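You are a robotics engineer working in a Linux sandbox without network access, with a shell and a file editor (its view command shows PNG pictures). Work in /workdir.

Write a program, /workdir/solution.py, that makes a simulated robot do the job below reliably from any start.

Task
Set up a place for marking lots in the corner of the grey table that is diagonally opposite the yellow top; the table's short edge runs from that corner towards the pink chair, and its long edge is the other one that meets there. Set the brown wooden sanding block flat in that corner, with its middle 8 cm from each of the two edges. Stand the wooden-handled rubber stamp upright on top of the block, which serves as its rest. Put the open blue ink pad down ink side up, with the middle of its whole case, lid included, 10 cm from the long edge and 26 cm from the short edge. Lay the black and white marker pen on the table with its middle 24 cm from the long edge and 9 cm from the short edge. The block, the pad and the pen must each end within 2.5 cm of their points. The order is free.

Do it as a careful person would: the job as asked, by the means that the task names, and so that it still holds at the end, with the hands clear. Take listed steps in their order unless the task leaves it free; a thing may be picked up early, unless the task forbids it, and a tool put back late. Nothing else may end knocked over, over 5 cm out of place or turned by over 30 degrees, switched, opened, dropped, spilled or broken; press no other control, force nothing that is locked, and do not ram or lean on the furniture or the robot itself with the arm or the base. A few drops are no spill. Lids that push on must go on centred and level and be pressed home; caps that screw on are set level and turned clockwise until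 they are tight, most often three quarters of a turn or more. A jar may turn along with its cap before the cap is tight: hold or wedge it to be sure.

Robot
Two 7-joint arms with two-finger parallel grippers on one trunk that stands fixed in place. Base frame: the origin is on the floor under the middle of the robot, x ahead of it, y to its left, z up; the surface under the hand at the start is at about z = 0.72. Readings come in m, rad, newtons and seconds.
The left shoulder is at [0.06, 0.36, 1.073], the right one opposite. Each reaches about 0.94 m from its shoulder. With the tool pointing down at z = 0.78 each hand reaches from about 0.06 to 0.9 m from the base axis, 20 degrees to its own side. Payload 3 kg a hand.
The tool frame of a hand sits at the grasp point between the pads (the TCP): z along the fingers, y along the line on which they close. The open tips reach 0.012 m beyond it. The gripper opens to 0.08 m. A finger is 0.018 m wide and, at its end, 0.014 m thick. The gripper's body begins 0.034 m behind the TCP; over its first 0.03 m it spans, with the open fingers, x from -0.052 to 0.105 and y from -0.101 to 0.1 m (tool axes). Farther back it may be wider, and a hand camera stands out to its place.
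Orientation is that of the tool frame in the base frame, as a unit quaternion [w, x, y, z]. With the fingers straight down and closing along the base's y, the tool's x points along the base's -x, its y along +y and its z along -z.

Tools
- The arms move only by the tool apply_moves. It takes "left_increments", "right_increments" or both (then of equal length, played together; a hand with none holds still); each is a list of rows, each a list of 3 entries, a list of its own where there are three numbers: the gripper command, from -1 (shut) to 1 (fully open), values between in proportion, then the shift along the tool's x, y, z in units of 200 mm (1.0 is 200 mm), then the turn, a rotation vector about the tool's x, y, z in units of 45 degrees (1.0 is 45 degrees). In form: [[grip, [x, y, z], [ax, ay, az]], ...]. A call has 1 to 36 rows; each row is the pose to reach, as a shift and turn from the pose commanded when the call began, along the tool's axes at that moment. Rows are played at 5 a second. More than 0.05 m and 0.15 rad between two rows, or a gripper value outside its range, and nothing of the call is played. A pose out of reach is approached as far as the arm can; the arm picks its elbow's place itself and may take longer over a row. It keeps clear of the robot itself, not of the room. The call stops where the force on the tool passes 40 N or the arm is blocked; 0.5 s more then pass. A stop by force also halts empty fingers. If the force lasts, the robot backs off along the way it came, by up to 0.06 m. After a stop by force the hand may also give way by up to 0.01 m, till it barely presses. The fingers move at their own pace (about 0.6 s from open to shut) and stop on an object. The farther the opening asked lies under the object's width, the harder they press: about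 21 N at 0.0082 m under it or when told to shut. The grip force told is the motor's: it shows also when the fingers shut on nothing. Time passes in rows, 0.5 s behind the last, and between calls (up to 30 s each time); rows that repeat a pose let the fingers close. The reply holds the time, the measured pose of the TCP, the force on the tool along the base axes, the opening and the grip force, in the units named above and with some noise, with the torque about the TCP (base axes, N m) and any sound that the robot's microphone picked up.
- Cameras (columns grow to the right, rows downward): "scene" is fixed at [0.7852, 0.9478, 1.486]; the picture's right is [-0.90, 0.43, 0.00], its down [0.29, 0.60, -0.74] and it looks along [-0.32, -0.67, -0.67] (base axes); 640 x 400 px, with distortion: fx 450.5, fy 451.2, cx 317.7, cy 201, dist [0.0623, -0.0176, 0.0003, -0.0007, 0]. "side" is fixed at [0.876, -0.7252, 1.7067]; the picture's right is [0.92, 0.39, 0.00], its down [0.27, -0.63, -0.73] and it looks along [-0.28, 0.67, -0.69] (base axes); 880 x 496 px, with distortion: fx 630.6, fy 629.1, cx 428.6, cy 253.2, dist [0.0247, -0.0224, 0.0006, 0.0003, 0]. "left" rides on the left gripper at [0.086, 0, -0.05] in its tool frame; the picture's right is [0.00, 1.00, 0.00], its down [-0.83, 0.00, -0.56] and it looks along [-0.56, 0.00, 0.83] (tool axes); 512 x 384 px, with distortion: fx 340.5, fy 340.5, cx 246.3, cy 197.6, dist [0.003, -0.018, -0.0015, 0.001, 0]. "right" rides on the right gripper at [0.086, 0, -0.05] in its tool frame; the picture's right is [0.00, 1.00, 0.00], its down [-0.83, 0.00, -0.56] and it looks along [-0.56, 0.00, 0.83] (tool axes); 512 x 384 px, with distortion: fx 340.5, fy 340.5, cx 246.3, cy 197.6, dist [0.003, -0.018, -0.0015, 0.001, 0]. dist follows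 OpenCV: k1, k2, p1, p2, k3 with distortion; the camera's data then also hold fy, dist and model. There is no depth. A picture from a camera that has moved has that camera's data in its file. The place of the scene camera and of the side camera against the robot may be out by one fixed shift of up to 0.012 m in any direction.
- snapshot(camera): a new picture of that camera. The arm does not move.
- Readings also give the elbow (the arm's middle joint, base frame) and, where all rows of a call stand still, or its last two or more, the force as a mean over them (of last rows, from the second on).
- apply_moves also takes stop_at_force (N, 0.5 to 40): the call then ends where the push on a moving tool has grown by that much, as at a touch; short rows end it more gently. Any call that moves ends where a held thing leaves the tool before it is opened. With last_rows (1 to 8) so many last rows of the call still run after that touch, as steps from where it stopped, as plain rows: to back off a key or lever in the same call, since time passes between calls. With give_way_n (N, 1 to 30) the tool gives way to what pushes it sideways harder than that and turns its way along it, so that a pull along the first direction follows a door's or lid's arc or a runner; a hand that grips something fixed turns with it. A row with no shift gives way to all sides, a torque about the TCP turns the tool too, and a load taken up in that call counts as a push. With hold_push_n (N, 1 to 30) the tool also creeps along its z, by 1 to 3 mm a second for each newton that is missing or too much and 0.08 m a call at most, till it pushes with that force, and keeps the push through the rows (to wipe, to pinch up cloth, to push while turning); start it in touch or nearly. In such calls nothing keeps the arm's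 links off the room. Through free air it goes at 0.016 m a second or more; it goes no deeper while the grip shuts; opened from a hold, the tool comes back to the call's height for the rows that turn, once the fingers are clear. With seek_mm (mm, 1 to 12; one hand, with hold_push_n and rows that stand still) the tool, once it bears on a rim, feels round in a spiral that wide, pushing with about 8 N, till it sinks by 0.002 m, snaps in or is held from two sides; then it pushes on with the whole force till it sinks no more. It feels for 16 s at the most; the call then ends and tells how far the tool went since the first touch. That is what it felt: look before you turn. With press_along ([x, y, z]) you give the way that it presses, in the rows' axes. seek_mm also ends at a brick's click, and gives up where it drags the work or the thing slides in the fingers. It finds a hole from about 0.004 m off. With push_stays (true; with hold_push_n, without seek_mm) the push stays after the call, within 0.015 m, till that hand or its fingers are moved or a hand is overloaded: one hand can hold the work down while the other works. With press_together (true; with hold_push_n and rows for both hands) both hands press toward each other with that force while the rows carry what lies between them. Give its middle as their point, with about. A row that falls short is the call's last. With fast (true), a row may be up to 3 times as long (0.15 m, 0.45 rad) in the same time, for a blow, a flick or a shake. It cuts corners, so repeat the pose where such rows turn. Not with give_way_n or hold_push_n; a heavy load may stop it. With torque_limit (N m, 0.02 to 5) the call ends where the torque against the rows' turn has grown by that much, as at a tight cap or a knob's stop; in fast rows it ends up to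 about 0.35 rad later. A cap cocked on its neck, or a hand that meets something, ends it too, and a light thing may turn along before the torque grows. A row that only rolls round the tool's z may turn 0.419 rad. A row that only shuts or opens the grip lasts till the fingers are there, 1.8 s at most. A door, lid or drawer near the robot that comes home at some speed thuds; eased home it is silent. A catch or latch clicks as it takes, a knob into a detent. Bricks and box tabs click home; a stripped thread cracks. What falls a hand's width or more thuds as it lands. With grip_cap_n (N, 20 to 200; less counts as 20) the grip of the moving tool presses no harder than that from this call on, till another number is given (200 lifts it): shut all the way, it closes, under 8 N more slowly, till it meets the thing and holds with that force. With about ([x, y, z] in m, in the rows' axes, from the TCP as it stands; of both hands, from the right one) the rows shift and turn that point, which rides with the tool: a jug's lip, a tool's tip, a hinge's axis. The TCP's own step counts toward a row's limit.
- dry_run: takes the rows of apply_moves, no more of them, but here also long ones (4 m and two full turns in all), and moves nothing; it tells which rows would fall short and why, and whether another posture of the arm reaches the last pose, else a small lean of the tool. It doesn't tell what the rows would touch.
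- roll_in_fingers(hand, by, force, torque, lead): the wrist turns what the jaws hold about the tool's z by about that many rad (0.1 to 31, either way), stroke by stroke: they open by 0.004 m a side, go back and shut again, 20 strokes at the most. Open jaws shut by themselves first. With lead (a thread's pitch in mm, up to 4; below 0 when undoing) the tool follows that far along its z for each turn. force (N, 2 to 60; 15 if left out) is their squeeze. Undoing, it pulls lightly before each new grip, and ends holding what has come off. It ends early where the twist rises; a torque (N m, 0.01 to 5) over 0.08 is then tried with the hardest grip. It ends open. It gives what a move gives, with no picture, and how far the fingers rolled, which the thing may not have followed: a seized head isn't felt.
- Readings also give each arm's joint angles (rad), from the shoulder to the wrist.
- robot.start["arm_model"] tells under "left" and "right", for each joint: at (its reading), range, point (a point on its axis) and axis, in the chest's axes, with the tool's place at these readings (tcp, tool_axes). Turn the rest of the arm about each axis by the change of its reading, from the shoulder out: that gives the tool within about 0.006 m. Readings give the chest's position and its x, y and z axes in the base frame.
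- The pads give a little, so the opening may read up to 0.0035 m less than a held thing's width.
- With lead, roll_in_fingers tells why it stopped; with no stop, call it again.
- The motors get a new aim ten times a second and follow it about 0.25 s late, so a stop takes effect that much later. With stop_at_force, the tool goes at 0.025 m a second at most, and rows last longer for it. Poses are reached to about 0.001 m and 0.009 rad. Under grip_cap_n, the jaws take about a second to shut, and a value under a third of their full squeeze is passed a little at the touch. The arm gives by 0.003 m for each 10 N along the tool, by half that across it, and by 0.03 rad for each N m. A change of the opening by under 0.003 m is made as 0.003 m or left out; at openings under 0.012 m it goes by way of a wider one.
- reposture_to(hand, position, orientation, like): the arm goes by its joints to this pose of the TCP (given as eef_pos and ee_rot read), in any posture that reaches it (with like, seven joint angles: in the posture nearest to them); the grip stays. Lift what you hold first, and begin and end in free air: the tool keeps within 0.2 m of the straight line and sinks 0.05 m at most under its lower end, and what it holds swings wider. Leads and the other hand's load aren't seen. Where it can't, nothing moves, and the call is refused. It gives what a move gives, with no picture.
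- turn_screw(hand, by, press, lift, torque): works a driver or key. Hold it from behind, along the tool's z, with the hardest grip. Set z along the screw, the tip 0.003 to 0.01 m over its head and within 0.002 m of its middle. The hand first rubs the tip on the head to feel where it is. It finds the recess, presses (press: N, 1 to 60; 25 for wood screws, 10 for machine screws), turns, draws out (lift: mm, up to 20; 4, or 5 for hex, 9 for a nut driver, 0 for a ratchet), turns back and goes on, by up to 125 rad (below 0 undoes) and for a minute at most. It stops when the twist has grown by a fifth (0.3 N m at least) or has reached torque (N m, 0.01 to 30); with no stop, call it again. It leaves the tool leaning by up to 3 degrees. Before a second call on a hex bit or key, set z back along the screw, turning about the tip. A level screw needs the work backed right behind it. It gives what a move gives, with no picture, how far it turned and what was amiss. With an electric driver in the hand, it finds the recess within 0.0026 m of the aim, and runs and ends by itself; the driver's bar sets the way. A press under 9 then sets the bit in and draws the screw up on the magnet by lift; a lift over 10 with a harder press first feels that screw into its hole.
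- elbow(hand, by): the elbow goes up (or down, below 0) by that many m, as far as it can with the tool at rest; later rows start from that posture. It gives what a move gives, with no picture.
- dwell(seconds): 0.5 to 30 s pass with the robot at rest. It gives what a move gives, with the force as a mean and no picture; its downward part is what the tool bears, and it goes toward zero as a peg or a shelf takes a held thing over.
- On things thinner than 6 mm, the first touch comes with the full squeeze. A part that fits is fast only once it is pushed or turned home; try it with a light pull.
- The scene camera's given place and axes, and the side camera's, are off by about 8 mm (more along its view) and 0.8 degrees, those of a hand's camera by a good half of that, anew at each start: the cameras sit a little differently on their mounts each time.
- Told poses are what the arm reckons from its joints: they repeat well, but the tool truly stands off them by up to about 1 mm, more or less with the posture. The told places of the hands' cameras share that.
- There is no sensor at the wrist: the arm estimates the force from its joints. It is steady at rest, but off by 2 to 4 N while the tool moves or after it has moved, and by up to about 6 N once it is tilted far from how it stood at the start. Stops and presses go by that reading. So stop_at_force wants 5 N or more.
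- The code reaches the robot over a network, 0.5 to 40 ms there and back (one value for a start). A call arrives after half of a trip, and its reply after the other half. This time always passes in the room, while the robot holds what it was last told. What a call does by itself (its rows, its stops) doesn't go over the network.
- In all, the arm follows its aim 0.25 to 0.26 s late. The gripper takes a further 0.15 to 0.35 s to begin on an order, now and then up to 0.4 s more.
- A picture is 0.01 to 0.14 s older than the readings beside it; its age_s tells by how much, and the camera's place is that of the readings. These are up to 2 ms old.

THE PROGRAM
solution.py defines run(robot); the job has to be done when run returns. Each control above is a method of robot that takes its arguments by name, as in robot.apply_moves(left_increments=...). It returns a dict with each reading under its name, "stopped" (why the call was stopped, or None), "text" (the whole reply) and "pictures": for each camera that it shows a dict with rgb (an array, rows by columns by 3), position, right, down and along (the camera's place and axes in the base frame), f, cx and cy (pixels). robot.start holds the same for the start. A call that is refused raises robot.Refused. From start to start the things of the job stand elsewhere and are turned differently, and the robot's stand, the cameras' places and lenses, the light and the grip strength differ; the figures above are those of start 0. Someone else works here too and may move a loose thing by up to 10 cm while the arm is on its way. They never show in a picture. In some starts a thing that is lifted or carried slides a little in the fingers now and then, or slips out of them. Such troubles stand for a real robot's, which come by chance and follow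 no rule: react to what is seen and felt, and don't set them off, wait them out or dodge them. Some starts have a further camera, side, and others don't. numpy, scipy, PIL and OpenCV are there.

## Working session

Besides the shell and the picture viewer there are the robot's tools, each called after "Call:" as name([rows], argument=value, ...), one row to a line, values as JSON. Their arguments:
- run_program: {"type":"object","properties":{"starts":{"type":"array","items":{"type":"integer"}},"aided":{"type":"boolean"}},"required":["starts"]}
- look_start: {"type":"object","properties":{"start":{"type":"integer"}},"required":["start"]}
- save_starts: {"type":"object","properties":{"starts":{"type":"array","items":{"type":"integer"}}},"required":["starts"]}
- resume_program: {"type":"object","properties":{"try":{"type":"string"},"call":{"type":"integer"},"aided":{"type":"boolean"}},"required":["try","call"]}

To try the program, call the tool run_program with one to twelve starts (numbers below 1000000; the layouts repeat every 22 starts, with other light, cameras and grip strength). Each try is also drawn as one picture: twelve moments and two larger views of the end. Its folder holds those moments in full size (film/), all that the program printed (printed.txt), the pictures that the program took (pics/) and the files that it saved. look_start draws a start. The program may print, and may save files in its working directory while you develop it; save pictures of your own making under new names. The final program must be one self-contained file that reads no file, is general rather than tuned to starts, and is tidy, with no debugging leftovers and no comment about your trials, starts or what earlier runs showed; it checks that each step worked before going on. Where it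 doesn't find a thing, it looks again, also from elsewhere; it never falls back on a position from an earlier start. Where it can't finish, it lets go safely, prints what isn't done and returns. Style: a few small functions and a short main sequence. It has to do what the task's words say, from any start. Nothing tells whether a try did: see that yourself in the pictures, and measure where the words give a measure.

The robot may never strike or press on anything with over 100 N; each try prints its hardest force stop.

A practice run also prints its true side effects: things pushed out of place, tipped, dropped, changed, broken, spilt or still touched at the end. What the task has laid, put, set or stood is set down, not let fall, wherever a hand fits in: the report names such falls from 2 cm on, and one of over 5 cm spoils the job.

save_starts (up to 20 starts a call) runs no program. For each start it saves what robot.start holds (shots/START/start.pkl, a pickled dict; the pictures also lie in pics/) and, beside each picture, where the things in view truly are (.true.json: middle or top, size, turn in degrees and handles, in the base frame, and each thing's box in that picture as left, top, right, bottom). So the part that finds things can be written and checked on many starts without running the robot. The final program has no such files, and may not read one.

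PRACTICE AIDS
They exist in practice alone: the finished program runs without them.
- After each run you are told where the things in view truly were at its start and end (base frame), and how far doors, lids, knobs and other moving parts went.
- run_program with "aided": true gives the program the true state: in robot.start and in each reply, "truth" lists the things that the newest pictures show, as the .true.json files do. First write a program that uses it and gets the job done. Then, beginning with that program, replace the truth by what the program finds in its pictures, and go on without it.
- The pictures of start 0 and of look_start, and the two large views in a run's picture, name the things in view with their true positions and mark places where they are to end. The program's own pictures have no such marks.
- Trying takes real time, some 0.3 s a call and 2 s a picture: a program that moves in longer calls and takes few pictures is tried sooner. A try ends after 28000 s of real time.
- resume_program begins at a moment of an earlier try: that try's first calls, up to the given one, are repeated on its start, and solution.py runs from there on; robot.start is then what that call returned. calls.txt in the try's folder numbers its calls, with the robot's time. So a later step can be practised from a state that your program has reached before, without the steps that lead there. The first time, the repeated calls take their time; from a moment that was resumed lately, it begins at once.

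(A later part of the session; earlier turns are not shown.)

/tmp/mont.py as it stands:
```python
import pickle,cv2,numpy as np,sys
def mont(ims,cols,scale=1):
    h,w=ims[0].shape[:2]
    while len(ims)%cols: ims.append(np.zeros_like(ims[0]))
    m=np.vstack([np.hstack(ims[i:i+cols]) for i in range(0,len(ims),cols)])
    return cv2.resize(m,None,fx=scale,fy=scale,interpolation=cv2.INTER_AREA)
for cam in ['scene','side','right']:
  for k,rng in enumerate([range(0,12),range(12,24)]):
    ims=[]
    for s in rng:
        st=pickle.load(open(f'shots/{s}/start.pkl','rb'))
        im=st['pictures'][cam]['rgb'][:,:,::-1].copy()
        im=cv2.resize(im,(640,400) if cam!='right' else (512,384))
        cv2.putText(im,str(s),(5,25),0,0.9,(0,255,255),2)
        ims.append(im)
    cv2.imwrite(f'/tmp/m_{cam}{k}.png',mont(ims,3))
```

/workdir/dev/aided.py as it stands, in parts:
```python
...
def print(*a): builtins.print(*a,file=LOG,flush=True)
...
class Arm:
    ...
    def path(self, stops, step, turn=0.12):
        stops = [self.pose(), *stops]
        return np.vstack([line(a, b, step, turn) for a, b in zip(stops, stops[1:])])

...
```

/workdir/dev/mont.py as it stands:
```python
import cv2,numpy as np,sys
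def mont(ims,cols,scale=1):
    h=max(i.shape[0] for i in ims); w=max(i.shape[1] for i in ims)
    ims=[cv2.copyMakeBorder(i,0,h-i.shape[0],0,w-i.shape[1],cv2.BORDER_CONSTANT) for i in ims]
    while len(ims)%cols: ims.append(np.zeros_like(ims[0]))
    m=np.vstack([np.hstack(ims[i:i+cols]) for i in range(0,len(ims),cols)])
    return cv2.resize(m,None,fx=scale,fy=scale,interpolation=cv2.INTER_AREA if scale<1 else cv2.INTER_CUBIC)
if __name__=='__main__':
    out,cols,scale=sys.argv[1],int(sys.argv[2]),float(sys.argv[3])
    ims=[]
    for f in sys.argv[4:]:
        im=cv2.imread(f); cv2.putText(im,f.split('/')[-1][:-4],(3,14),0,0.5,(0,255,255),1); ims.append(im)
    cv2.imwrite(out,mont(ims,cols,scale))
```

```bash
cd /workdir; for s in 5 19 7 0 18 9; do echo == $s; sed 's/np.float64//g; s/hand would fall short//; s/(1 is at the shoulder)//; s/; another posture.*//; s/stopped in row//' runs/008_start$s/log.txt | cut -c1-170 | grep -v "set down\|carried True\|left .* width" | uniq | head -30; done
```

```text
== 5
plan block left cost 5.04 [0.03, 0, (0.019892304845413263)] tilt 30.0 [ 0.92   0.366  0.74  -3.316  0.524] [ 0.368 -0.113  0.74  -2.356  0.524] z 0.750 2
   short by 0.0037 gripper_force: 24.7
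right_joint angles: [-0.093, -0.831, -0.75, 2.471, -0.539, 1.379, -0.541]
right_elbow: [-0.137, -0.3981, 1.3308]
left joints allow a turn about the tool's z of: [0.349, -5.76]
chest position: [0.0001, -0.0001, 1.073]
chest axes: [[1.0, 0.0, 0.0], [0.0, 1.0, 0.0], [0.0, 0.0, 1.0]]
   seen hover block block [0.95  0.361 0.72  2.967] -> [1.014 0.344 0.72  2.967] tilt 0 42.7
no plan for block
plan pad left cost 0.46 [0, -0.0355, (0.017)] tilt 0.0 [ 0.575  0.137  0.737 -0.785  0.   ] [ 0.555  0.047  0.737 -0.785  0.   ] z 0.750 2
no plan for block
plan pen right cost 0.41 [0.005, 0, (0.014)] tilt 0.0 [ 0.66  -0.189  0.734 -0.785  0.   ] [ 0.506 -0.194  0.734 -0.785  0.   ] z 0.750 2
no plan for block
== 19
plan block left cost 0.34 [0, 0, (0.017)] tilt 0.0 [0.367 0.425 0.737 0.611 0.   ] [ 0.29  -0.29   0.737  0.     0.   ] z 0.750 2
   stopped: left [0.3555, 0.3244, 0.7673] 0.0  5 (left hand): the held thing left the tool; the commanded pose is now the measured one 49.6
   carried False 0.0 49.6
plan block left cost 0.29 [0, 0, (0.017)] tilt 0.0 [0.366 0.387 0.737 0.593 0.   ] [ 0.29  -0.29   0.737  0.     0.   ] z 0.750 2
   short by 0.0035 ipper_force: 28.1
right_joint angles: [-0.239, -0.745, -0.651, 2.482, -0.44, 1.321, -0.632]
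right_elbow: [-0.113, -0.3689, 1.3501]
left joints allow a turn about the tool's z of: [5.236, -0.524]
chest position: [0.0002, -0.0001, 1.0731]
chest axes: [[1.0, 0.0, 0.0], [0.0, 1.0, 0.0], [0.0, 0.0, 1.0]]
   short by 0.0035 ipper_force: 27.6
right_joint angles: [-0.239, -0.745, -0.651, 2.482, -0.44, 1.321, -0.632]
right_elbow: [-0.113, -0.3689, 1.3501]
left joints allow a turn about the tool's z of: [3.665, -4.189]
chest position: [0.0002, -0.0001, 1.0731]
chest axes: [[1.0, 0.0, 0.0], [0.0, 1.0, 0.0], [0.0, 0.0, 1.0]]
plan stamp right cost 1.78 [0, 0, 0.055] tilt 15.0 [ 0.619 -0.299  0.775  1.501  0.262] [ 0.291 -0.291  0.805  0.     0.262] z 0.762 2
   stopped: right [0.5459, -0.2968, 0.817] 0.0  4 (right hand): the held thing left the tool; the commanded pose is now the measured one 112.5
   carried False 0.0 112.5
plan stamp right cost 1.75 [0, 0, 0.055] tilt 15.0 [ 0.615 -0.307  0.775  1.449  0.262] [ 0.291 -0.291  0.805  0.     0.262] z 0.762 2
   stopped: right [0.5256, -0.3027, 0.8171] 0.0  4 (right hand): the held thing left the tool; the commanded pose is now the measured one 137.2
   carried False 0.0 137.2
plan stamp right cost 1.67 [0, 0, 0.055] tilt 15.0 [ 0.588 -0.295  0.775  1.239  0.262] [ 0.291 -0.291  0.805  0.     0.262] z 0.762 2
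plan pad left cost 0.36 [0, -0.0355, (0.017)] tilt 0.0 [0.26  0.004 0.737 0.    0.   ] [ 0.31  -0.074  0.737  0.     0.   ] z 0.750 2
plan pen right cost 0.17 [0.005, 0, (0.014)] tilt 0.0 [ 0.53  -0.189  0.734  0.     0.   ] [ 0.445 -0.28   0.734  0.     0.   ] z 0.750 2
== 7
plan block left cost 0.37 [0, 0, (0.017)] tilt 0.0 [ 0.794  0.313  0.737 -0.175  0.   ] [ 0.354 -0.056  0.737 -0.785  0.   ] z 0.750 2
plan stamp right cost 0.80 [0, 0, 0.055] tilt 0.0 [ 0.72  -0.177  0.775  0.593  0.   ] [ 0.354 -0.056  0.805 -0.785  0.   ] z 0.762 2
   stopped: right [0.3147, -0.2951, 1.0219] 0.0563  11 (right hand): the arm was blocked; the commanded pose is now the measured one 94.4
no plan for pad
plan pen right cost 0.33 [0.005, 0, (0.014)] tilt 0.0 [ 0.488 -0.269  0.734 -0.785  0.   ] [ 0.471 -0.159  0.734 -0.785  0.   ] z 0.750 2
   stopped: right [0.3728, -0.3866, 1.0297] 0.032  12 (right hand): the arm was blocked (forearm on something outside); the commanded pose is now the measured one 121.5
no plan for pad
   stopped: left [0.418, 0.2013, 1.1499] 0.0  3 (right hand): the arm was blocked (forearm on something outside); the commanded pose is now the measured one 131.2
   stopped: right [0.3495, -0.4231, 1.1361] 0.0  9 (right hand): the arm was blocked; the commanded pose is now the measured one 140.4
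== 0
plan block left cost 0.40 [0, 0, (0.017)] tilt 0.0 [ 0.837  0.437  0.737 -0.175  0.   ] [ 0.389 -0.021  0.737 -0.785  0.   ] z 0.750 2
plan stamp right cost 0.90 [0, 0, 0.055] tilt 0.0 [ 0.66  -0.146  0.775  1.257  0.   ] [ 0.389 -0.022  0.805 -0.262  0.   ] z 0.762 2
   seen carried stamp block [ 0.389 -0.022  0.72   2.356] -> [0.321 0.017 0.72  2.548] tilt 0 86.5
   seen carried stamp stamp [ 0.66  -0.146  0.741 -2.426] -> [ 0.394 -0.024  0.735  2.339] tilt 11 86.5
   stopped: right [0.3494, -0.2447, 1.0167] 0.056  11 (right hand): the arm was blocked (upper arm on something outside); the commanded pose is now the measured one 95.9
no plan for block
plan pad left cost 0.47 [0, -0.0355, (0.017)] tilt 0.0 [ 0.709  0.123  0.737 -0.785  0.   ] [ 0.555  0.117  0.737 -0.785  0.   ] z 0.750 2
no plan for block
plan pen right cost 0.36 [0.005, 0, (0.014)] tilt 0.0 [ 0.499 -0.234  0.734 -0.785  0.   ] [ 0.506 -0.124  0.734 -0.785  0.   ] z 0.750 2
   stopped: right [0.413, -0.3299, 1.0188] 0.032  12 (right hand): the arm was blocked (forearm on something outside); the commanded pose is now the measured one 155.8
no plan for block
   stopped: right [0.3734, -0.3474, 1.1383] 0.0  7 (right hand): the arm was blocked (upper arm on something outside); the commanded pose is now the measured one 176.1
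== 18
plan block left cost 1.48 [0, 0, (0.018920481321391507)] tilt -15.0 [ 0.863  0.258  0.739 -0.175 -0.262] [ 0.354 -0.056  0.739 -0.785 -0.262] z 0.750 2
   seen hover block block [0.863 0.258 0.72  2.967] -> [0.831 0.302 0.72  2.985] tilt 0 38.0
plan block left cost 0.39 [0, 0, (0.017)] tilt 0.0 [ 0.831  0.302  0.737 -0.157  0.   ] [ 0.354 -0.056  0.737 -0.785  0.   ] z 0.750 2
   short by 0.0032 e: 27.9
right_joint angles: [-0.19, -0.773, -0.686, 2.478, -0.473, 1.339, -0.602]
right_elbow: [-0.122, -0.3779, 1.3441]
left joints allow a turn about the tool's z of: [3.84, -2.269]
chest position: [0.0002, -0.0, 1.0731]
chest axes: [[1.0, -0.0002, -0.0001], [0.0002, 1.0, 0.0], [0.0001, 0.0, 1.0]]
   short by 0.0031 ipper_force: 28.3
right_joint angles: [-0.19, -0.773, -0.686, 2.478, -0.473, 1.339, -0.602]
right_elbow: [-0.122, -0.3779, 1.3441]
left joints allow a turn about the tool's z of: [4.538, -2.618]
chest position: [0.0001, -0.0001, 1.0731]
chest axes: [[1.0, 0.0, 0.0], [0.0, 1.0, 0.0], [0.0, 0.0, 1.0]]
plan stamp right cost 0.75 [0, 0, 0.055] tilt 0.0 [ 0.597 -0.069  0.775 -0.768  0.   ] [ 0.355 -0.055  0.805  0.262  0.   ] z 0.762 2
   short by 0.0044 pper_force: 0.0
right_joint angles: [-0.305, -0.735, -0.599, 2.487, -0.401, 1.314, -0.67]
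right_elbow: [-0.1079, -0.3562, 1.353]
right joints allow a turn about the tool's z of: [4.189, -3.665]
chest position: [0.0, -0.0, 1.0731]
chest axes: [[1.0, 0.0, 0.0001], [0.0, 1.0, 0.0], [-0.0001, 0.0, 1.0]]
plan pad left cost 0.34 [0, -0.0355, (0.017)] tilt 0.0 [ 0.619  0.253  0.737 -0.785  0.   ] [ 0.52   0.082  0.737 -0.785  0.   ] z 0.750 2
   stopped: left [0.5538, 0.1391, 0.7669] 0.0  6 (left hand): the held thing left the tool; the commanded pose is now the measured one 130.7
   carried False 0.0 130.7
plan pad left cost 0.40 [0, -0.0355, (0.017)] tilt 0.0 [ 0.584  0.191  0.737 -0.785  0.   ] [ 0.52   0.082  0.737 -0.785  0.   ] z 0.750 2
plan pen right cost 0.44 [0.005, 0, (0.014)] tilt 0.0 [ 0.753 -0.16   0.734 -0.785  0.   ] [ 0.471 -0.159  0.734 -0.785  0.   ] z 0.750 2
== 9
plan block left cost 0.41 [0, 0, (0.017)] tilt 0.0 [ 0.829  0.273  0.737 -0.175  0.   ] [ 0.424 -0.056  0.737 -0.785  0.   ] z 0.750 2
plan stamp right cost 0.67 [0, 0, 0.055] tilt 0.0 [ 0.759 -0.132  0.775 -0.192  0.   ] [ 0.425 -0.056  0.805  0.785  0.   ] z 0.762 2
plan pad left cost 0.46 [0, -0.0355, (0.017)] tilt 0.0 [ 0.708  0.135  0.737 -0.785  0.   ] [ 0.59   0.082  0.737 -0.785  0.   ] z 0.750 2
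plan pen right cost 0.40 [0.005, 0, (0.014)] tilt 0.0 [ 0.724 -0.2    0.734 -0.785  0.   ] [ 0.541 -0.159  0.734 -0.785  0.   ] z 0.750 2
```

View /workdir/runs/008_start7/film.png

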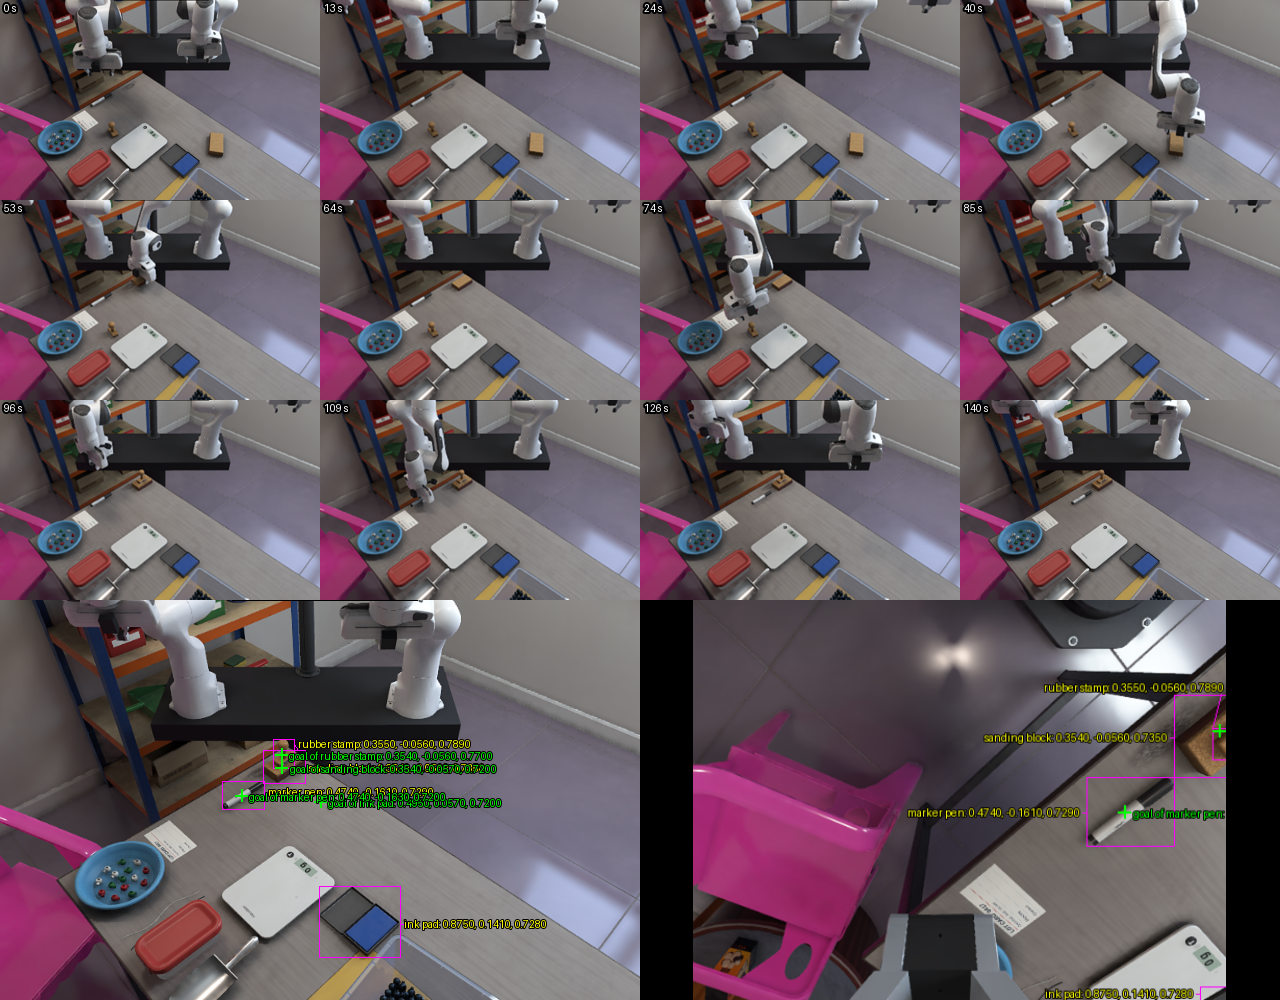

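```bash
cd /workdir; cat > dev/inhand.py <<'E'
import pickle,sys,glob,numpy as np
N={"block":"sanding block","stamp":"rubber stamp","pad":"ink pad","pen":"marker pen"}
for d in sys.argv[1:]:
    L=pickle.load(open(d+'/log.pkl','rb')); ref=None
    for i,e in enumerate(L):
        w=e['tag'].split()
        if w[0] in('down','lifted','carried'):
            t=[t for t in e['truth'] if t['name']==N[w[1]]]
            if not t: print(d,i,e['tag'],'unseen');continue
            t=t[0]; p=e['pose']; c,s=np.cos(p[3]),np.sin(p[3]); r=np.array(t['centre'])-p[:3]; r=np.array([c*r[0]+s*r[1],-s*r[0]+c*r[1],r[2]])
            if w[0]=='down': ref=r
            elif np.linalg.norm(r-ref)>0.003 or t['tilt']>2: print(d[-7:],i,e['tag'],((r-ref)*1000).round(),'tilt',t['tilt'],'w',e['width'])
E
python3 dev/inhand.py runs/008_start*; grep -n "width\|set down\|carried" runs/008_start0/log.txt | head -8; python3 - <<'E'
import pickle,sys; sys.path.insert(0,'/workdir/dev')
from mont import *
L=pickle.load(open('/workdir/runs/008_start0/log.pkl','rb'))
ims=[]
for e in L:
    if 'stamp' in e['tag'] or e['tag']=='hover pen':
        im=e['pic']['rgb'][:,:,::-1].copy(); cv2.putText(im,e['tag'],(3,20),0,0.7,(0,255,255),2); ims.append(im)
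cv2.imwrite('/tmp/a.png',mont(ims,4,0.7))
E
```

```text
_start0 17 lifted stamp [ -0.   0. -21.] tilt 1 w 0.028
_start0 18 carried stamp [  5.   0. -21.] tilt 11 w 0.028
_start0 31 lifted pen [ 1.  1. -4.] tilt 1 w 0.016
_start0 32 carried pen [ 1.  1. -3.] tilt 1 w 0.016
start18 27 carried pad [-15.  58. -25.] tilt 0 w 0.0
start19 11 carried block [ 41.  50. -30.] tilt 0 w 0.0
start19 25 carried stamp [ 18. -69. -42.] tilt 0 w 0.0
start19 31 lifted stamp [ -0.   0. -21.] tilt 1 w 0.0278
start19 32 carried stamp [ 37. -50. -42.] tilt 0 w 0.0
2:   left -0.0007 width 0.0620 45.5
3:   carried True 0.062 52.9
4:   set down at -0.0008
6:   left -0.0007 width 0.0312 81.0
7:   seen carried stamp block [ 0.389 -0.022  0.72   2.356] -> [0.321 0.017 0.72  2.548] tilt 0 86.5
8:   seen carried stamp stamp [ 0.66  -0.146  0.741 -2.426] -> [ 0.394 -0.024  0.735  2.339] tilt 11 86.5
9:   carried True 0.028 86.5
10:   set down at -0.0044
```

View /tmp/a.png

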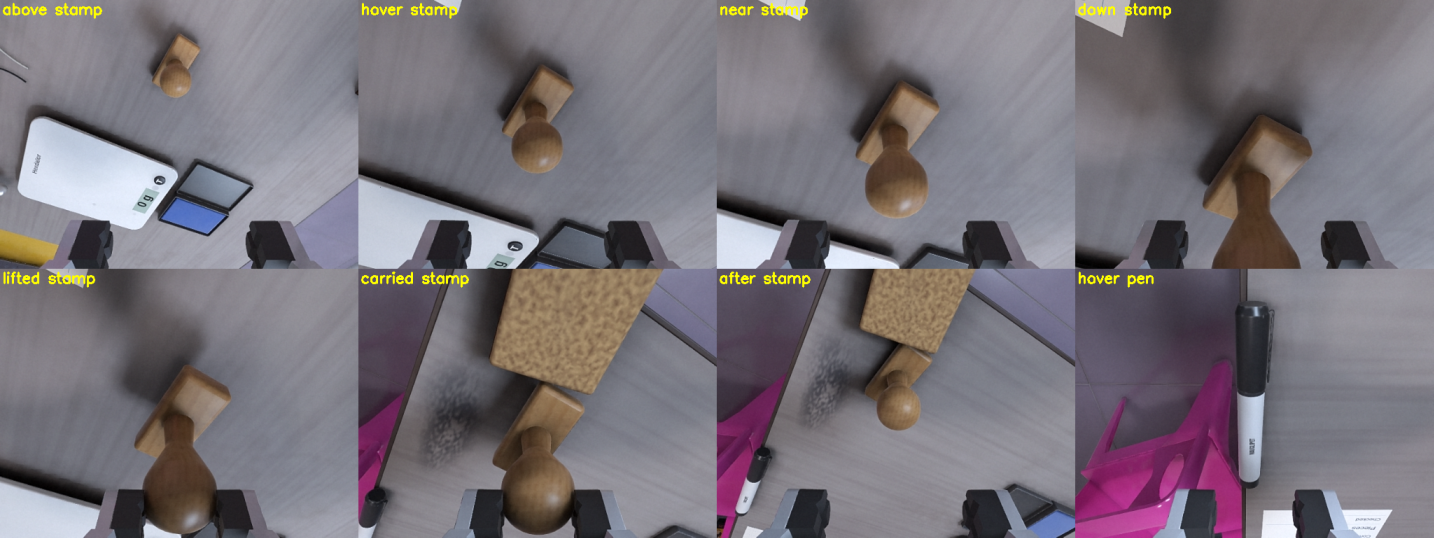

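```bash
cd /workdir && ls && ls dev runs && cat dev/aided.py
```

```text
dev
pics
runs
shots
solution.py
start0
dev:
aided.py
base.py
geo.py
inhand.py
mont.py

runs:
003_start19
004_start0
005_start0
006_start0
007_start19
007_start5
008_start0
008_start18
008_start19
008_start5
008_start7
008_start9
import itertools, builtins
LOG=open('log.txt','w')
def print(*a): builtins.print(*a,file=LOG,flush=True)
import numpy as np
from scipy.spatial.transform import Rotation

TABLE_Z = 0.72
TRAVEL_Z = 0.96
HOVER = 0.075
UP = np.array([0, 0, 1.0, 0, 0])
SIDE = {"left": 1, "right": -1}
SIZE = {"block": (0.11, 0.062, 0.03), "stamp": (0.062, 0.032, 0.078), "pad": (0.11, 0.144, 0.016), "pen": (0.135, 0.02, 0.018)}
GOAL = {"block": (0.08, 0.08), "pad": (0.10, 0.26), "pen": (0.24, 0.09)}
NAMES = {"sanding block": "block", "rubber stamp": "stamp", "ink pad": "pad", "marker pen": "pen"}


def wrap(a):
    return (a + np.pi) % (2 * np.pi) - np.pi

def spin(a):
    c, s = np.cos(a), np.sin(a)
    return np.array([[c, -s, 0], [s, c, 0], [0, 0, 1]])

def attitude(pose):
    return Rotation.from_euler("ZY", np.stack([pose[..., 3], np.pi + pose[..., 4]], -1))

def line(a, b, step, turn=0.12):
    n = int(max(np.linalg.norm(b[:3] - a[:3]) / step, np.abs(b[3:] - a[3:]).sum() / turn)) + 1
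    return np.linspace(a, b, n + 1)[1:]


class Arm:
    def __init__(self, robot, name):
        self.robot, self.name, self.side = robot, name, SIDE[name]
        self.state, self.opening = robot.start, 0.08
        self.shoulder = np.array([0.06, 0.36 * self.side, 1.073])

    def read(self, key):
        return self.state[f"{self.name}_{key}"]

    def twist(self, pose):
        """Angle of the last joint from the middle of its range."""
        d = pose[:2] - self.shoulder[:2]
        return pose[3] - np.arctan2(d[1], d[0]) + self.side * np.pi / 4

    def unwind(self, pose):
        t = self.twist(pose)
        return pose + [0, 0, 0, wrap(t) - t, 0]

    def rotation(self):
        return Rotation.from_quat(np.roll(self.read("ee_rot"), -1))

    def pose(self):
        m = self.rotation().as_matrix()
        return self.unwind(np.array([*self.read("eef_pos"), np.arctan2(-m[0, 1], m[1, 1]), np.arctan2(m[2, 0], -m[2, 2])]))

    def reaches(self, pose):
        axis = attitude(pose).apply([0, 0, 1])
        d = pose[:3] - self.shoulder
        along = d @ axis
        wrist = np.hypot(along - 0.207, np.linalg.norm(d - along * axis) - 0.088)
        return 0.205 < wrist < 0.712 and abs(self.twist(pose)) < 2.65

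    def rows(self, poses):
        poses, back = np.array(poses), self.rotation().inv()
        shifts = back.apply(poses[:, :3] - self.read("eef_pos")) / 0.2
        turns = (back * attitude(poses)).as_rotvec()
        for last, turn in zip(turns, turns[1:]):
            if np.linalg.norm(turn - last) > np.pi:
                turn *= 1 - 2 * np.pi / np.linalg.norm(turn)
        turns /= np.pi / 4
        return {f"{self.name}_increments": [[self.opening / 0.04 - 1, s.tolist(), t.tolist()] for s, t in zip(shifts, turns)]}

    def path(self, stops, step, turn=0.12):
        stops = [self.pose(), *stops]
        return np.vstack([line(a, b, step, turn) for a, b in zip(stops, stops[1:])])

    def can_follow(self, stops):
        r = self.robot.dry_run(**self.rows(self.path(stops, 0.5, 1.0)))
        if "every row is in reach" not in r: print("   dry:", self.name, r["text"][:260])
        return "every row is in reach" in r

    def move(self, *stops, step=0.04, **limits):
        path = self.path(stops, step)
        for part in np.array_split(path, (len(path) + 34) // 35):
            self.state = self.robot.apply_moves(**self.rows([*part, part[-1]]), **limits)
            if self.state["stopped"]:
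                if "changed by as much" not in self.state["stopped"]: print("   stopped:", self.name, self.read("eef_pos"), self.read("grip_width"), self.state["stopped"][:150], self.state["clock"])
                return False
        e = np.linalg.norm(self.pose()[:3] - path[-1][:3])
        if e > 0.003: print("   short by", round(e, 4), self.state["text"][-300:])
        return e < 0.005

    def lower(self, pose):
        """Goes down until it touches; returns the height that is left."""
        for _ in range(2):
            if self.move(pose, step=0.005 if self.pose()[2] - pose[2] < 0.15 else 0.01, stop_at_force=7):
                break
        return self.pose()[2] - pose[2]

    def grip(self, opening):
        self.opening = opening
        self.state = self.robot.apply_moves(**{f"{self.name}_increments": [[opening / 0.04 - 1, [0, 0, 0], [0, 0, 0]]] * 2})
        return self.read("grip_width")

    def high(self, pose):
        return np.array([*pose[:2], max(pose[2], TRAVEL_Z), *pose[3:]])

    def park_pose(self):
        return np.array([0.25, 0.68 * self.side, 1.12, 0, 0])

    def park(self):
        self.move(self.high(self.pose()), self.park_pose())


# grips: offset in the thing's frame, turn of the hand against the thing, tilt, opening, width, cost
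def grips(name):
    for tilt in np.radians([0, -15, 15, 30, 40]):
        low = 0.012 * np.cos(tilt) + 0.009 * abs(np.sin(tilt))
        cost = abs(tilt) * 4
        if name == "stamp":
            for turn in np.arange(12) * np.pi / 6:
                yield dict(at=[0, 0, 0.055], turn=turn, tilt=tilt, opening=0.056, width=0.031, depth=0.008, cost=cost)
            continue
        for turn, x in itertools.product([0, np.pi], [0, -0.015, 0.015, -0.03, 0.03]):
            c = cost + abs(x) * 60
            if name == "block":
                yield dict(at=[x, 0, low + 0.005], turn=turn, tilt=tilt, opening=0.08, width=0.062, depth=0.014, cost=c)
            if name == "pen":
                yield dict(at=[x + 0.005, 0, low + 0.002], turn=turn, tilt=tilt, opening=0.032, width=0.017, depth=0.005, cost=c)
            if name == "pad":
                yield dict(at=[x, -0.0355, low + 0.005], turn=turn, tilt=tilt, opening=0.08, width=0.073, depth=0.007, cost=c)


def hand_at(place, grip):
    return np.array([*(place[:3] + spin(place[3]) @ grip["at"]), place[3] + grip["turn"], grip["tilt"]])


def surface(name, place):
    l, w, h = SIZE[name]
    def block(l, w, z0, z1):
        g = np.meshgrid(np.linspace(-l / 2, l / 2, int(l / 0.01) + 2), np.linspace(-w / 2, w / 2, int(w / 0.01) + 2), np.linspace(z0, z1, int((z1 - z0) / 0.015) + 2))
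        return np.stack(g, -1).reshape(-1, 3)
    pts = np.vstack([block(l, w, 0, 0.018), block(0.028, 0.028, 0.03, h)]) if name == "stamp" else block(l, w, 0, h)
    return pts @ spin(place[3]).T + place[:3]


def box_gap(points, low, high):
    return np.linalg.norm(np.maximum(np.maximum(np.array(low) - points, points - high), 0), axis=-1).min()


def hand_gap(pose, opening, points):
    local = (points - pose[:3]) @ attitude(pose).as_matrix()
    local[:, 1] = np.abs(local[:, 1])
    return min(box_gap(local, [-0.01, 0, -0.034], [0.01, opening / 2 + 0.016, 0.012]), box_gap(local, [-0.052, 0, -0.2], [0.105, 0.101, -0.034]))


def thing_gap(name, place, points):
    l, w, h = SIZE[name]
    return box_gap((points - place[:3]) @ spin(place[3]), [-l / 2, -w / 2, 0], [l / 2, w / 2, h])


class Job:
    def __init__(self, robot):
        self.robot = robot
        self.arms = [Arm(robot, n) for n in SIDE]
        self.things = {}
        self.log = []

    def look(self, arm, tag):
        r = self.robot.snapshot(camera=arm.name)
        pic = {k: v for k, v in r["pictures"][arm.name].items()}
        self.log.append(dict(tag=tag, arm=arm.name, pic=pic, truth=r["truth"], pose=arm.pose(), width=arm.read("grip_width")))
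        for t in r["truth"]:
            if t["name"] in NAMES:
                n = NAMES[t["name"]]
                new = np.array([*t["centre"][:2], t["foot_top_z"][0], np.radians(t["yaw"])])
                if n in self.things and (np.linalg.norm(new - self.things[n]) > 0.004 or t["tilt"] > 3):
                    if tag.split()[0] not in ("lifted","carried","after") or t["tilt"]>3 or tag.split()[1]!=n: print("   seen", tag, n, self.things[n].round(3), "->", new.round(3), "tilt", t["tilt"], arm.state["clock"])
                self.things[n] = new
            if t["name"] == "work table":
                self.heading = np.radians(t["yaw"] + 180)
                self.corner = np.array([*t["top"][:2], TABLE_Z]) - spin(self.heading) @ [0.3675, 0.61, 0]

    def survey(self):
        for arm in self.arms:
            arm.opening = 0
            for x, y, z, tilt in [(0.66, 0.27, 1.08, 5), (0.55, 0.22, 1.12, 15), (0.42, 0.2, 1.15, 25)]:
                arm.move(np.array([x, y * arm.side, z, 0, np.radians(tilt)]))
                self.look(arm, "survey")
            arm.park()

    def point(self, u, v):
        return self.corner + spin(self.heading) @ [u, v, 0]

    def goals(self, name):
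        if name == "stamp":
            b = self.things["block"]
            return [b + [0, 0, 0.03, k * np.pi] for k in range(2)]
        return [np.array([*self.point(*GOAL[name]), self.heading + k * np.pi / 2]) for k in range(4)]

    def done(self, name):
        return np.linalg.norm(self.things[name][:3] - self.goals(name)[0][:3]) < 0.015

    def route(self, name, grip, start, end, others):
        vias = [None] + [self.point(u, v) for u in np.arange(0.08, 0.45, 0.07) for v in np.arange(0.08, 0.7, 0.1)]
        options = []
        for via, lift in itertools.product(vias, [0.03, 0.045, 0.095, 0.125]):
            z = max(TABLE_Z + lift, start[2] + 0.012, end[2] + 0.012)
            a, b = start.copy(), end.copy()
            a[2] = b[2] = z
            stops = [a, b]
            if via is not None:
                d0, d1 = np.linalg.norm(via[:2] - a[:2]), np.linalg.norm(via[:2] - b[:2])
                stops.insert(1, np.array([*via[:2], z, a[3] + (b[3] - a[3]) * d0 / (d0 + d1)]))
            options.append((sum(np.linalg.norm(p[:3] - q[:3]) for p, q in zip(stops, stops[1:])) + 8 * lift, len(options), stops))
        for _, _, stops in sorted(options):
            samples = np.vstack([line(p, q, 0.015) for p, q in zip(stops, stops[1:])])
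            if all(thing_gap(name, s, others) > 0.009 and hand_gap(hand_at(s, grip), grip["width"], others) > 0.009 for s in samples):
                return stops

    def plan(self, name, goals):
        start = self.things[name]
        others = np.vstack([surface(n, p) for n, p in self.things.items() if n != name])
        options = []
        for goal in goals:
            if thing_gap(name, goal + [0, 0, 0.01, 0], others) < 0.008:
                continue
            for arm, grip in itertools.product(self.arms, grips(name)):
                pick, put = arm.unwind(hand_at(start, grip)), arm.unwind(hand_at(goal, grip))
                if all(arm.reaches(p + h * UP) for p in (pick, put) for h in (0, 0.11, 0.22)):
                    cost = grip["cost"] + 0.3 * abs(put[3] - pick[3]) + 0.15 * (abs(pick[3]) + abs(put[3])) + abs(pick[1] - arm.shoulder[1])
                    options.append((cost, len(options), arm, grip, pick, put, goal))
        tries = 0
        for cost, _, arm, grip, pick, put, goal in sorted(options):
            if min(hand_gap(p, grip["opening"], others) for p in (pick, put)) < 0.005:
                continue
            a = np.array([*start[:3], pick[3] - grip["turn"]])
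            b = np.array([*goal[:3], put[3] - grip["turn"]])
            route = self.route(name, grip, a, b, others)
            if route is None:
                continue
            carry = [hand_at(s, grip) for s in route]
            if arm.can_follow([arm.high(pick), pick, *carry, put, arm.high(put)]):
                print("plan", name, arm.name, "cost %.2f" % cost, grip["at"], "tilt", np.degrees(grip["tilt"]).round(), pick.round(3), put.round(3), "z %.3f" % route[0][2], len(route))
                return arm, grip, pick, carry, put
            tries += 1
            if tries > 12:
                break

    def transfer(self, name, arm, grip, pick, carry, put):
        arm.opening = grip["opening"]
        before = self.things[name].copy()
        arm.move(arm.high(pick))
        self.look(arm, "above " + name)
        if np.linalg.norm(self.things[name] - before) > 0.004: return
        arm.lower(pick + HOVER * UP)
        self.look(arm, "hover " + name)
        if np.linalg.norm(self.things[name] - before) > 0.004: return
        arm.lower(pick + (SIZE[name][2] - grip["at"][2] + 0.02) * UP)
        self.look(arm, "near " + name)
        if np.linalg.norm(self.things[name] - before) > 0.004: return
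        left = arm.lower(pick)
        self.look(arm, "down " + name)
        if left > grip["depth"] or np.linalg.norm(self.things[name] - before) > 0.004: return
        width = arm.grip(0)
        print("   left %.4f width %.4f" % (left, width), arm.state["clock"])
        if abs(width - grip["width"]) < 0.006:
            ok = arm.move(carry[0], step=0.012)
            self.look(arm, "lifted " + name)
            ok = ok and arm.move(*carry[1:], step=0.025)
            self.look(arm, "carried " + name)
            print("   carried", ok, arm.read("grip_width"), arm.state["clock"])
            if ok:
                left = arm.lower(put - 0.006 * UP)
                print("   set down at %.4f" % (left - 0.006))
        arm.grip(grip["opening"])
        arm.move(arm.pose() + HOVER * UP, step=0.02)
        self.look(arm, "after " + name)


def run(robot):
    import pickle
    job = Job(robot)
    for arm in job.arms:
        arm.park()
    job.survey()
    for _ in range(8):
        todo = [n for n in SIZE if not job.done(n)]
        if not todo:
            break
        for name in todo:
            if name == "stamp" and "block" in todo:
                continue
            plan = job.plan(name, job.goals(name))
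            if plan:
                job.transfer(name, *plan)
                plan[0].park()
                break
            print("no plan for", name)
        else:
            break
    job.survey()
    builtins.print("RESULT", [n for n in SIZE if not job.done(n)])
    pickle.dump(job.log, open("log.pkl", "wb"))
```

```bash
cd /workdir && cat dev/geo.py dev/mont.py dev/inhand.py; ls shots/0 shots/0/pics; cat shots/0/pics/000_scene.true.json | head -c 3000
```

```text
import cv2,numpy as np,json,pickle
def loadpic(f):
    p=json.load(open(f[:-4]+'.json')); p={k:(np.array(v) if isinstance(v,list) else v) for k,v in p.items()}
    p['rgb']=cv2.imread(f)[:,:,::-1].copy(); return p
def project(p,X):
    X=np.asarray(X,float); d=X-p['position']
    z=d@p['along']; x=d@p['right']/z; y=d@p['down']/z
    k1,k2,p1,p2,k3=p['dist']; r2=x*x+y*y; k=1+k1*r2+k2*r2**2+k3*r2**3
    return np.stack([p['f']*(x*k+2*p1*x*y+p2*(r2+2*x*x))+p['cx'],p['fy']*(y*k+p1*(r2+2*y*y)+2*p2*x*y)+p['cy']],-1)
def ray(p,uv):
    K=np.array([[p['f'],0,p['cx']],[0,p['fy'],p['cy']],[0,0,1]])
    n=cv2.undistortPoints(np.array(uv,float).reshape(-1,1,2),K,np.array(p['dist'],float)).reshape(-1,2)
    return n[:,:1]*p['right']+n[:,1:]*p['down']+p['along']
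def onplane(p,uv,z):
    r=ray(p,uv); return p['position']+r*((z-p['position'][2])/r[:,2:])
def ortho(p,c,yaw,z,half,res):
    a=np.arange(-half[0],half[0],res); b=np.arange(-half[1],half[1],res)
    A,B=np.meshgrid(a,b[::-1]); cs,sn=np.cos(yaw),np.sin(yaw)
    X=np.stack([c[0]+A*cs-B*sn,c[1]+A*sn+B*cs,np.full_like(A,z)],-1)
    m=project(p,X).astype(np.float32)
    return cv2.remap(p['rgb'],m[...,0],m[...,1],cv2.INTER_CUBIC)
import cv2,numpy as np,sys
def mont(ims,cols,scale=1):
    h=max(i.shape[0] for i in ims); w=max(i.shape[1] for i in ims)
    ims=[cv2.copyMakeBorder(i,0,h-i.shape[0],0,w-i.shape[1],cv2.BORDER_CONSTANT) for i in ims]
    while len(ims)%cols: ims.append(np.zeros_like(ims[0]))
    m=np.vstack([np.hstack(ims[i:i+cols]) for i in range(0,len(ims),cols)])
    return cv2.resize(m,None,fx=scale,fy=scale,interpolation=cv2.INTER_AREA if scale<1 else cv2.INTER_CUBIC)
if __name__=='__main__':
    out,cols,scale=sys.argv[1],int(sys.argv[2]),float(sys.argv[3])
    ims=[]
    for f in sys.argv[4:]:
        im=cv2.imread(f); cv2.putText(im,f.split('/')[-1][:-4],(3,14),0,0.5,(0,255,255),1); ims.append(im)
    cv2.imwrite(out,mont(ims,cols,scale))
import pickle,sys,glob,numpy as np
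N={"block":"sanding block","stamp":"rubber stamp","pad":"ink pad","pen":"marker pen"}
for d in sys.argv[1:]:
    L=pickle.load(open(d+'/log.pkl','rb')); ref=None
    for i,e in enumerate(L):
        w=e['tag'].split()
        if w[0] in('down','lifted','carried'):
            t=[t for t in e['truth'] if t['name']==N[w[1]]]
            if not t: print(d,i,e['tag'],'unseen');continue
            t=t[0]; p=e['pose']; c,s=np.cos(p[3]),np.sin(p[3]); r=np.array(t['centre'])-p[:3]; r=np.array([c*r[0]+s*r[1],-s*r[0]+c*r[1],r[2]])
            if w[0]=='down': ref=r
            elif np.linalg.norm(r-ref)>0.003 or t['tilt']>2: print(d[-7:],i,e['tag'],((r-ref)*1000).round(),'tilt',t['tilt'],'w',e['width'])
shots/0:
pics
start.pkl

shots/0/pics:
000_left.json
000_left.png
000_left.true.json
000_right.json
000_right.png
000_right.true.json
000_scene.json
000_scene.png
000_scene.true.json
000_side.json
000_side.png
000_side.true.json
{"time_s": 0.0, "things": [{"name": "sanding block", "centre": [0.837, 0.437, 0.735], "size": [0.11, 0.062, 0.03], "yaw": 170.0, "tilt": 0, "foot_top_z": [0.72, 0.75], "box": [138, 327, 207, 382]}, {"name": "work table", "top": [0.967, 0.15, 0.72], "size": [0.735, 1.22], "yaw": 135.0}, {"name": "ink pad", "centre": [0.684, 0.098, 0.728], "size": [0.11, 0.144, 0.016], "yaw": 135.0, "tilt": 0, "foot_top_z": [0.72, 0.736], "box": [170, 191, 240, 241]}, {"name": "marker pen", "centre": [0.503, -0.238, 0.729], "size": [0.135, 0.02, 0.018], "yaw": 135.0, "tilt": 0, "foot_top_z": [0.72, 0.738], "box": [213, 122, 256, 135]}, {"name": "rubber stamp", "centre": [0.66, -0.146, 0.759], "size": [0.062, 0.032, 0.078], "yaw": -138.0, "tilt": 0, "foot_top_z": [0.72, 0.798], "handles": [[0.66, -0.146, 0.781]], "box": [180, 136, 202, 167]}, {"name": "kitchen scale tare button",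 "centre": [0.735, 0.015, 0.739], "handles": [[0.735, 0.015, 0.741]], "moves": "slides", "axis": [0.0, 0.0, -1.0], "now": -0.0, "shut_open": [0.0, 0.002], "box": [173, 194, 181, 199]}, {"name": "lot card", "centre": [0.672, -0.297, 0.72], "size": [0.127, 0.076, 0.0], "yaw": -135.0, "tilt": 0, "foot_top_z": [0.72, 0.72], "box": [152, 122, 197, 149]}, {"name": "kitchen scale", "centre": [0.834, -0.007, 0.729], "size": [0.17, 0.22, 0.018], "yaw": -135.0, "tilt": 0, "foot_top_z": [0.72, 0.738], "box": [76, 177, 189, 238]}, {"name": "red cord lock plunger", "centre": [0.772, -0.333, 0.73], "moves": "slides", "axis": [0.92, 0.39, 0.0], "now": -0.0, "shut_open": [0.0, 0.003]}, {"name": "cord lock", "centre": [0.778, -0.33, 0.73], "size": [0.016, 0.016, 0.013], "yaw": -157.0, "tilt": 0, "foot_top_z": [0.724, 0.737]}, {"name": "cord lock", "centre": [0.753, -0.357, 0.73], "size": [0.016, 0.016, 0.013], "yaw": -119.0, "tilt": 0, "foot_top_z": [0.724, 0.737], "box": [140, 126, 146, 132]}]}
```

View /workdir/start0/pics/000_side.png

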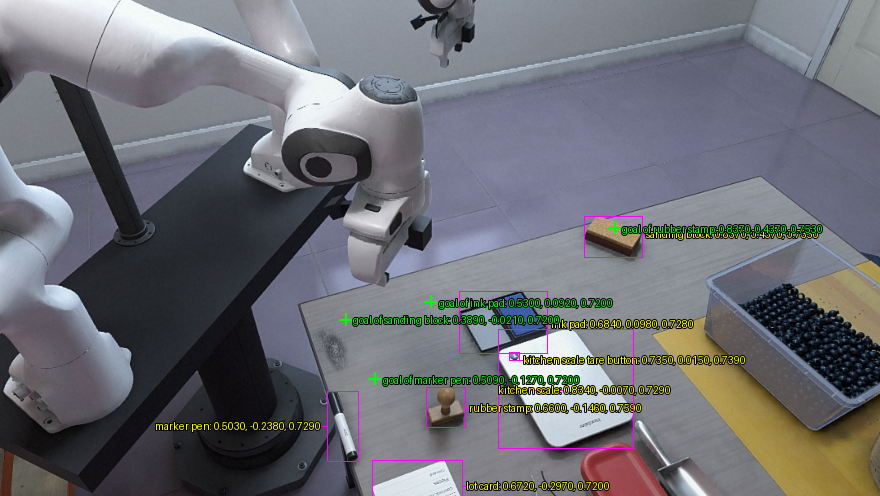

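```bash
cd /workdir && mkdir -p tmp && cat > dev/showlog.py <<'EOF'
import pickle,sys,cv2,numpy as np
sys.path.insert(0,'dev')
from mont import mont
d,out,cols,scale=sys.argv[1],sys.argv[2],int(sys.argv[3]),float(sys.argv[4])
L=pickle.load(open(d+'/log.pkl','rb'))
idx=eval(sys.argv[5]) if len(sys.argv)>5 else range(len(L))
ims=[]
for i in idx:
    e=L[i]; im=e['pic']['rgb'][:,:,::-1].copy()
    cv2.putText(im,f"{i} {e['tag']} {e['arm']}",(3,20),0,0.7,(0,255,255),2); ims.append(im)
cv2.imwrite(out,mont(ims,cols,scale))
print(len(L))
EOF
python3 dev/showlog.py runs/008_start9 tmp/a.png 4 0.8 "range(16)"; ls runs/008_start9 runs/008_start9/film | head -40
```

```text
40
runs/008_start9:
calls.txt
film
film.png
log.pkl
log.txt
pics
printed.txt
solution.py

runs/008_start9/film:
00_0s.png
01_14s.png
02_29s.png
03_47s.png
04_60s.png
05_75s.png
06_92s.png
07_108s.png
08_121s.png
09_140s.png
10_165s.png
11_182s.png
```

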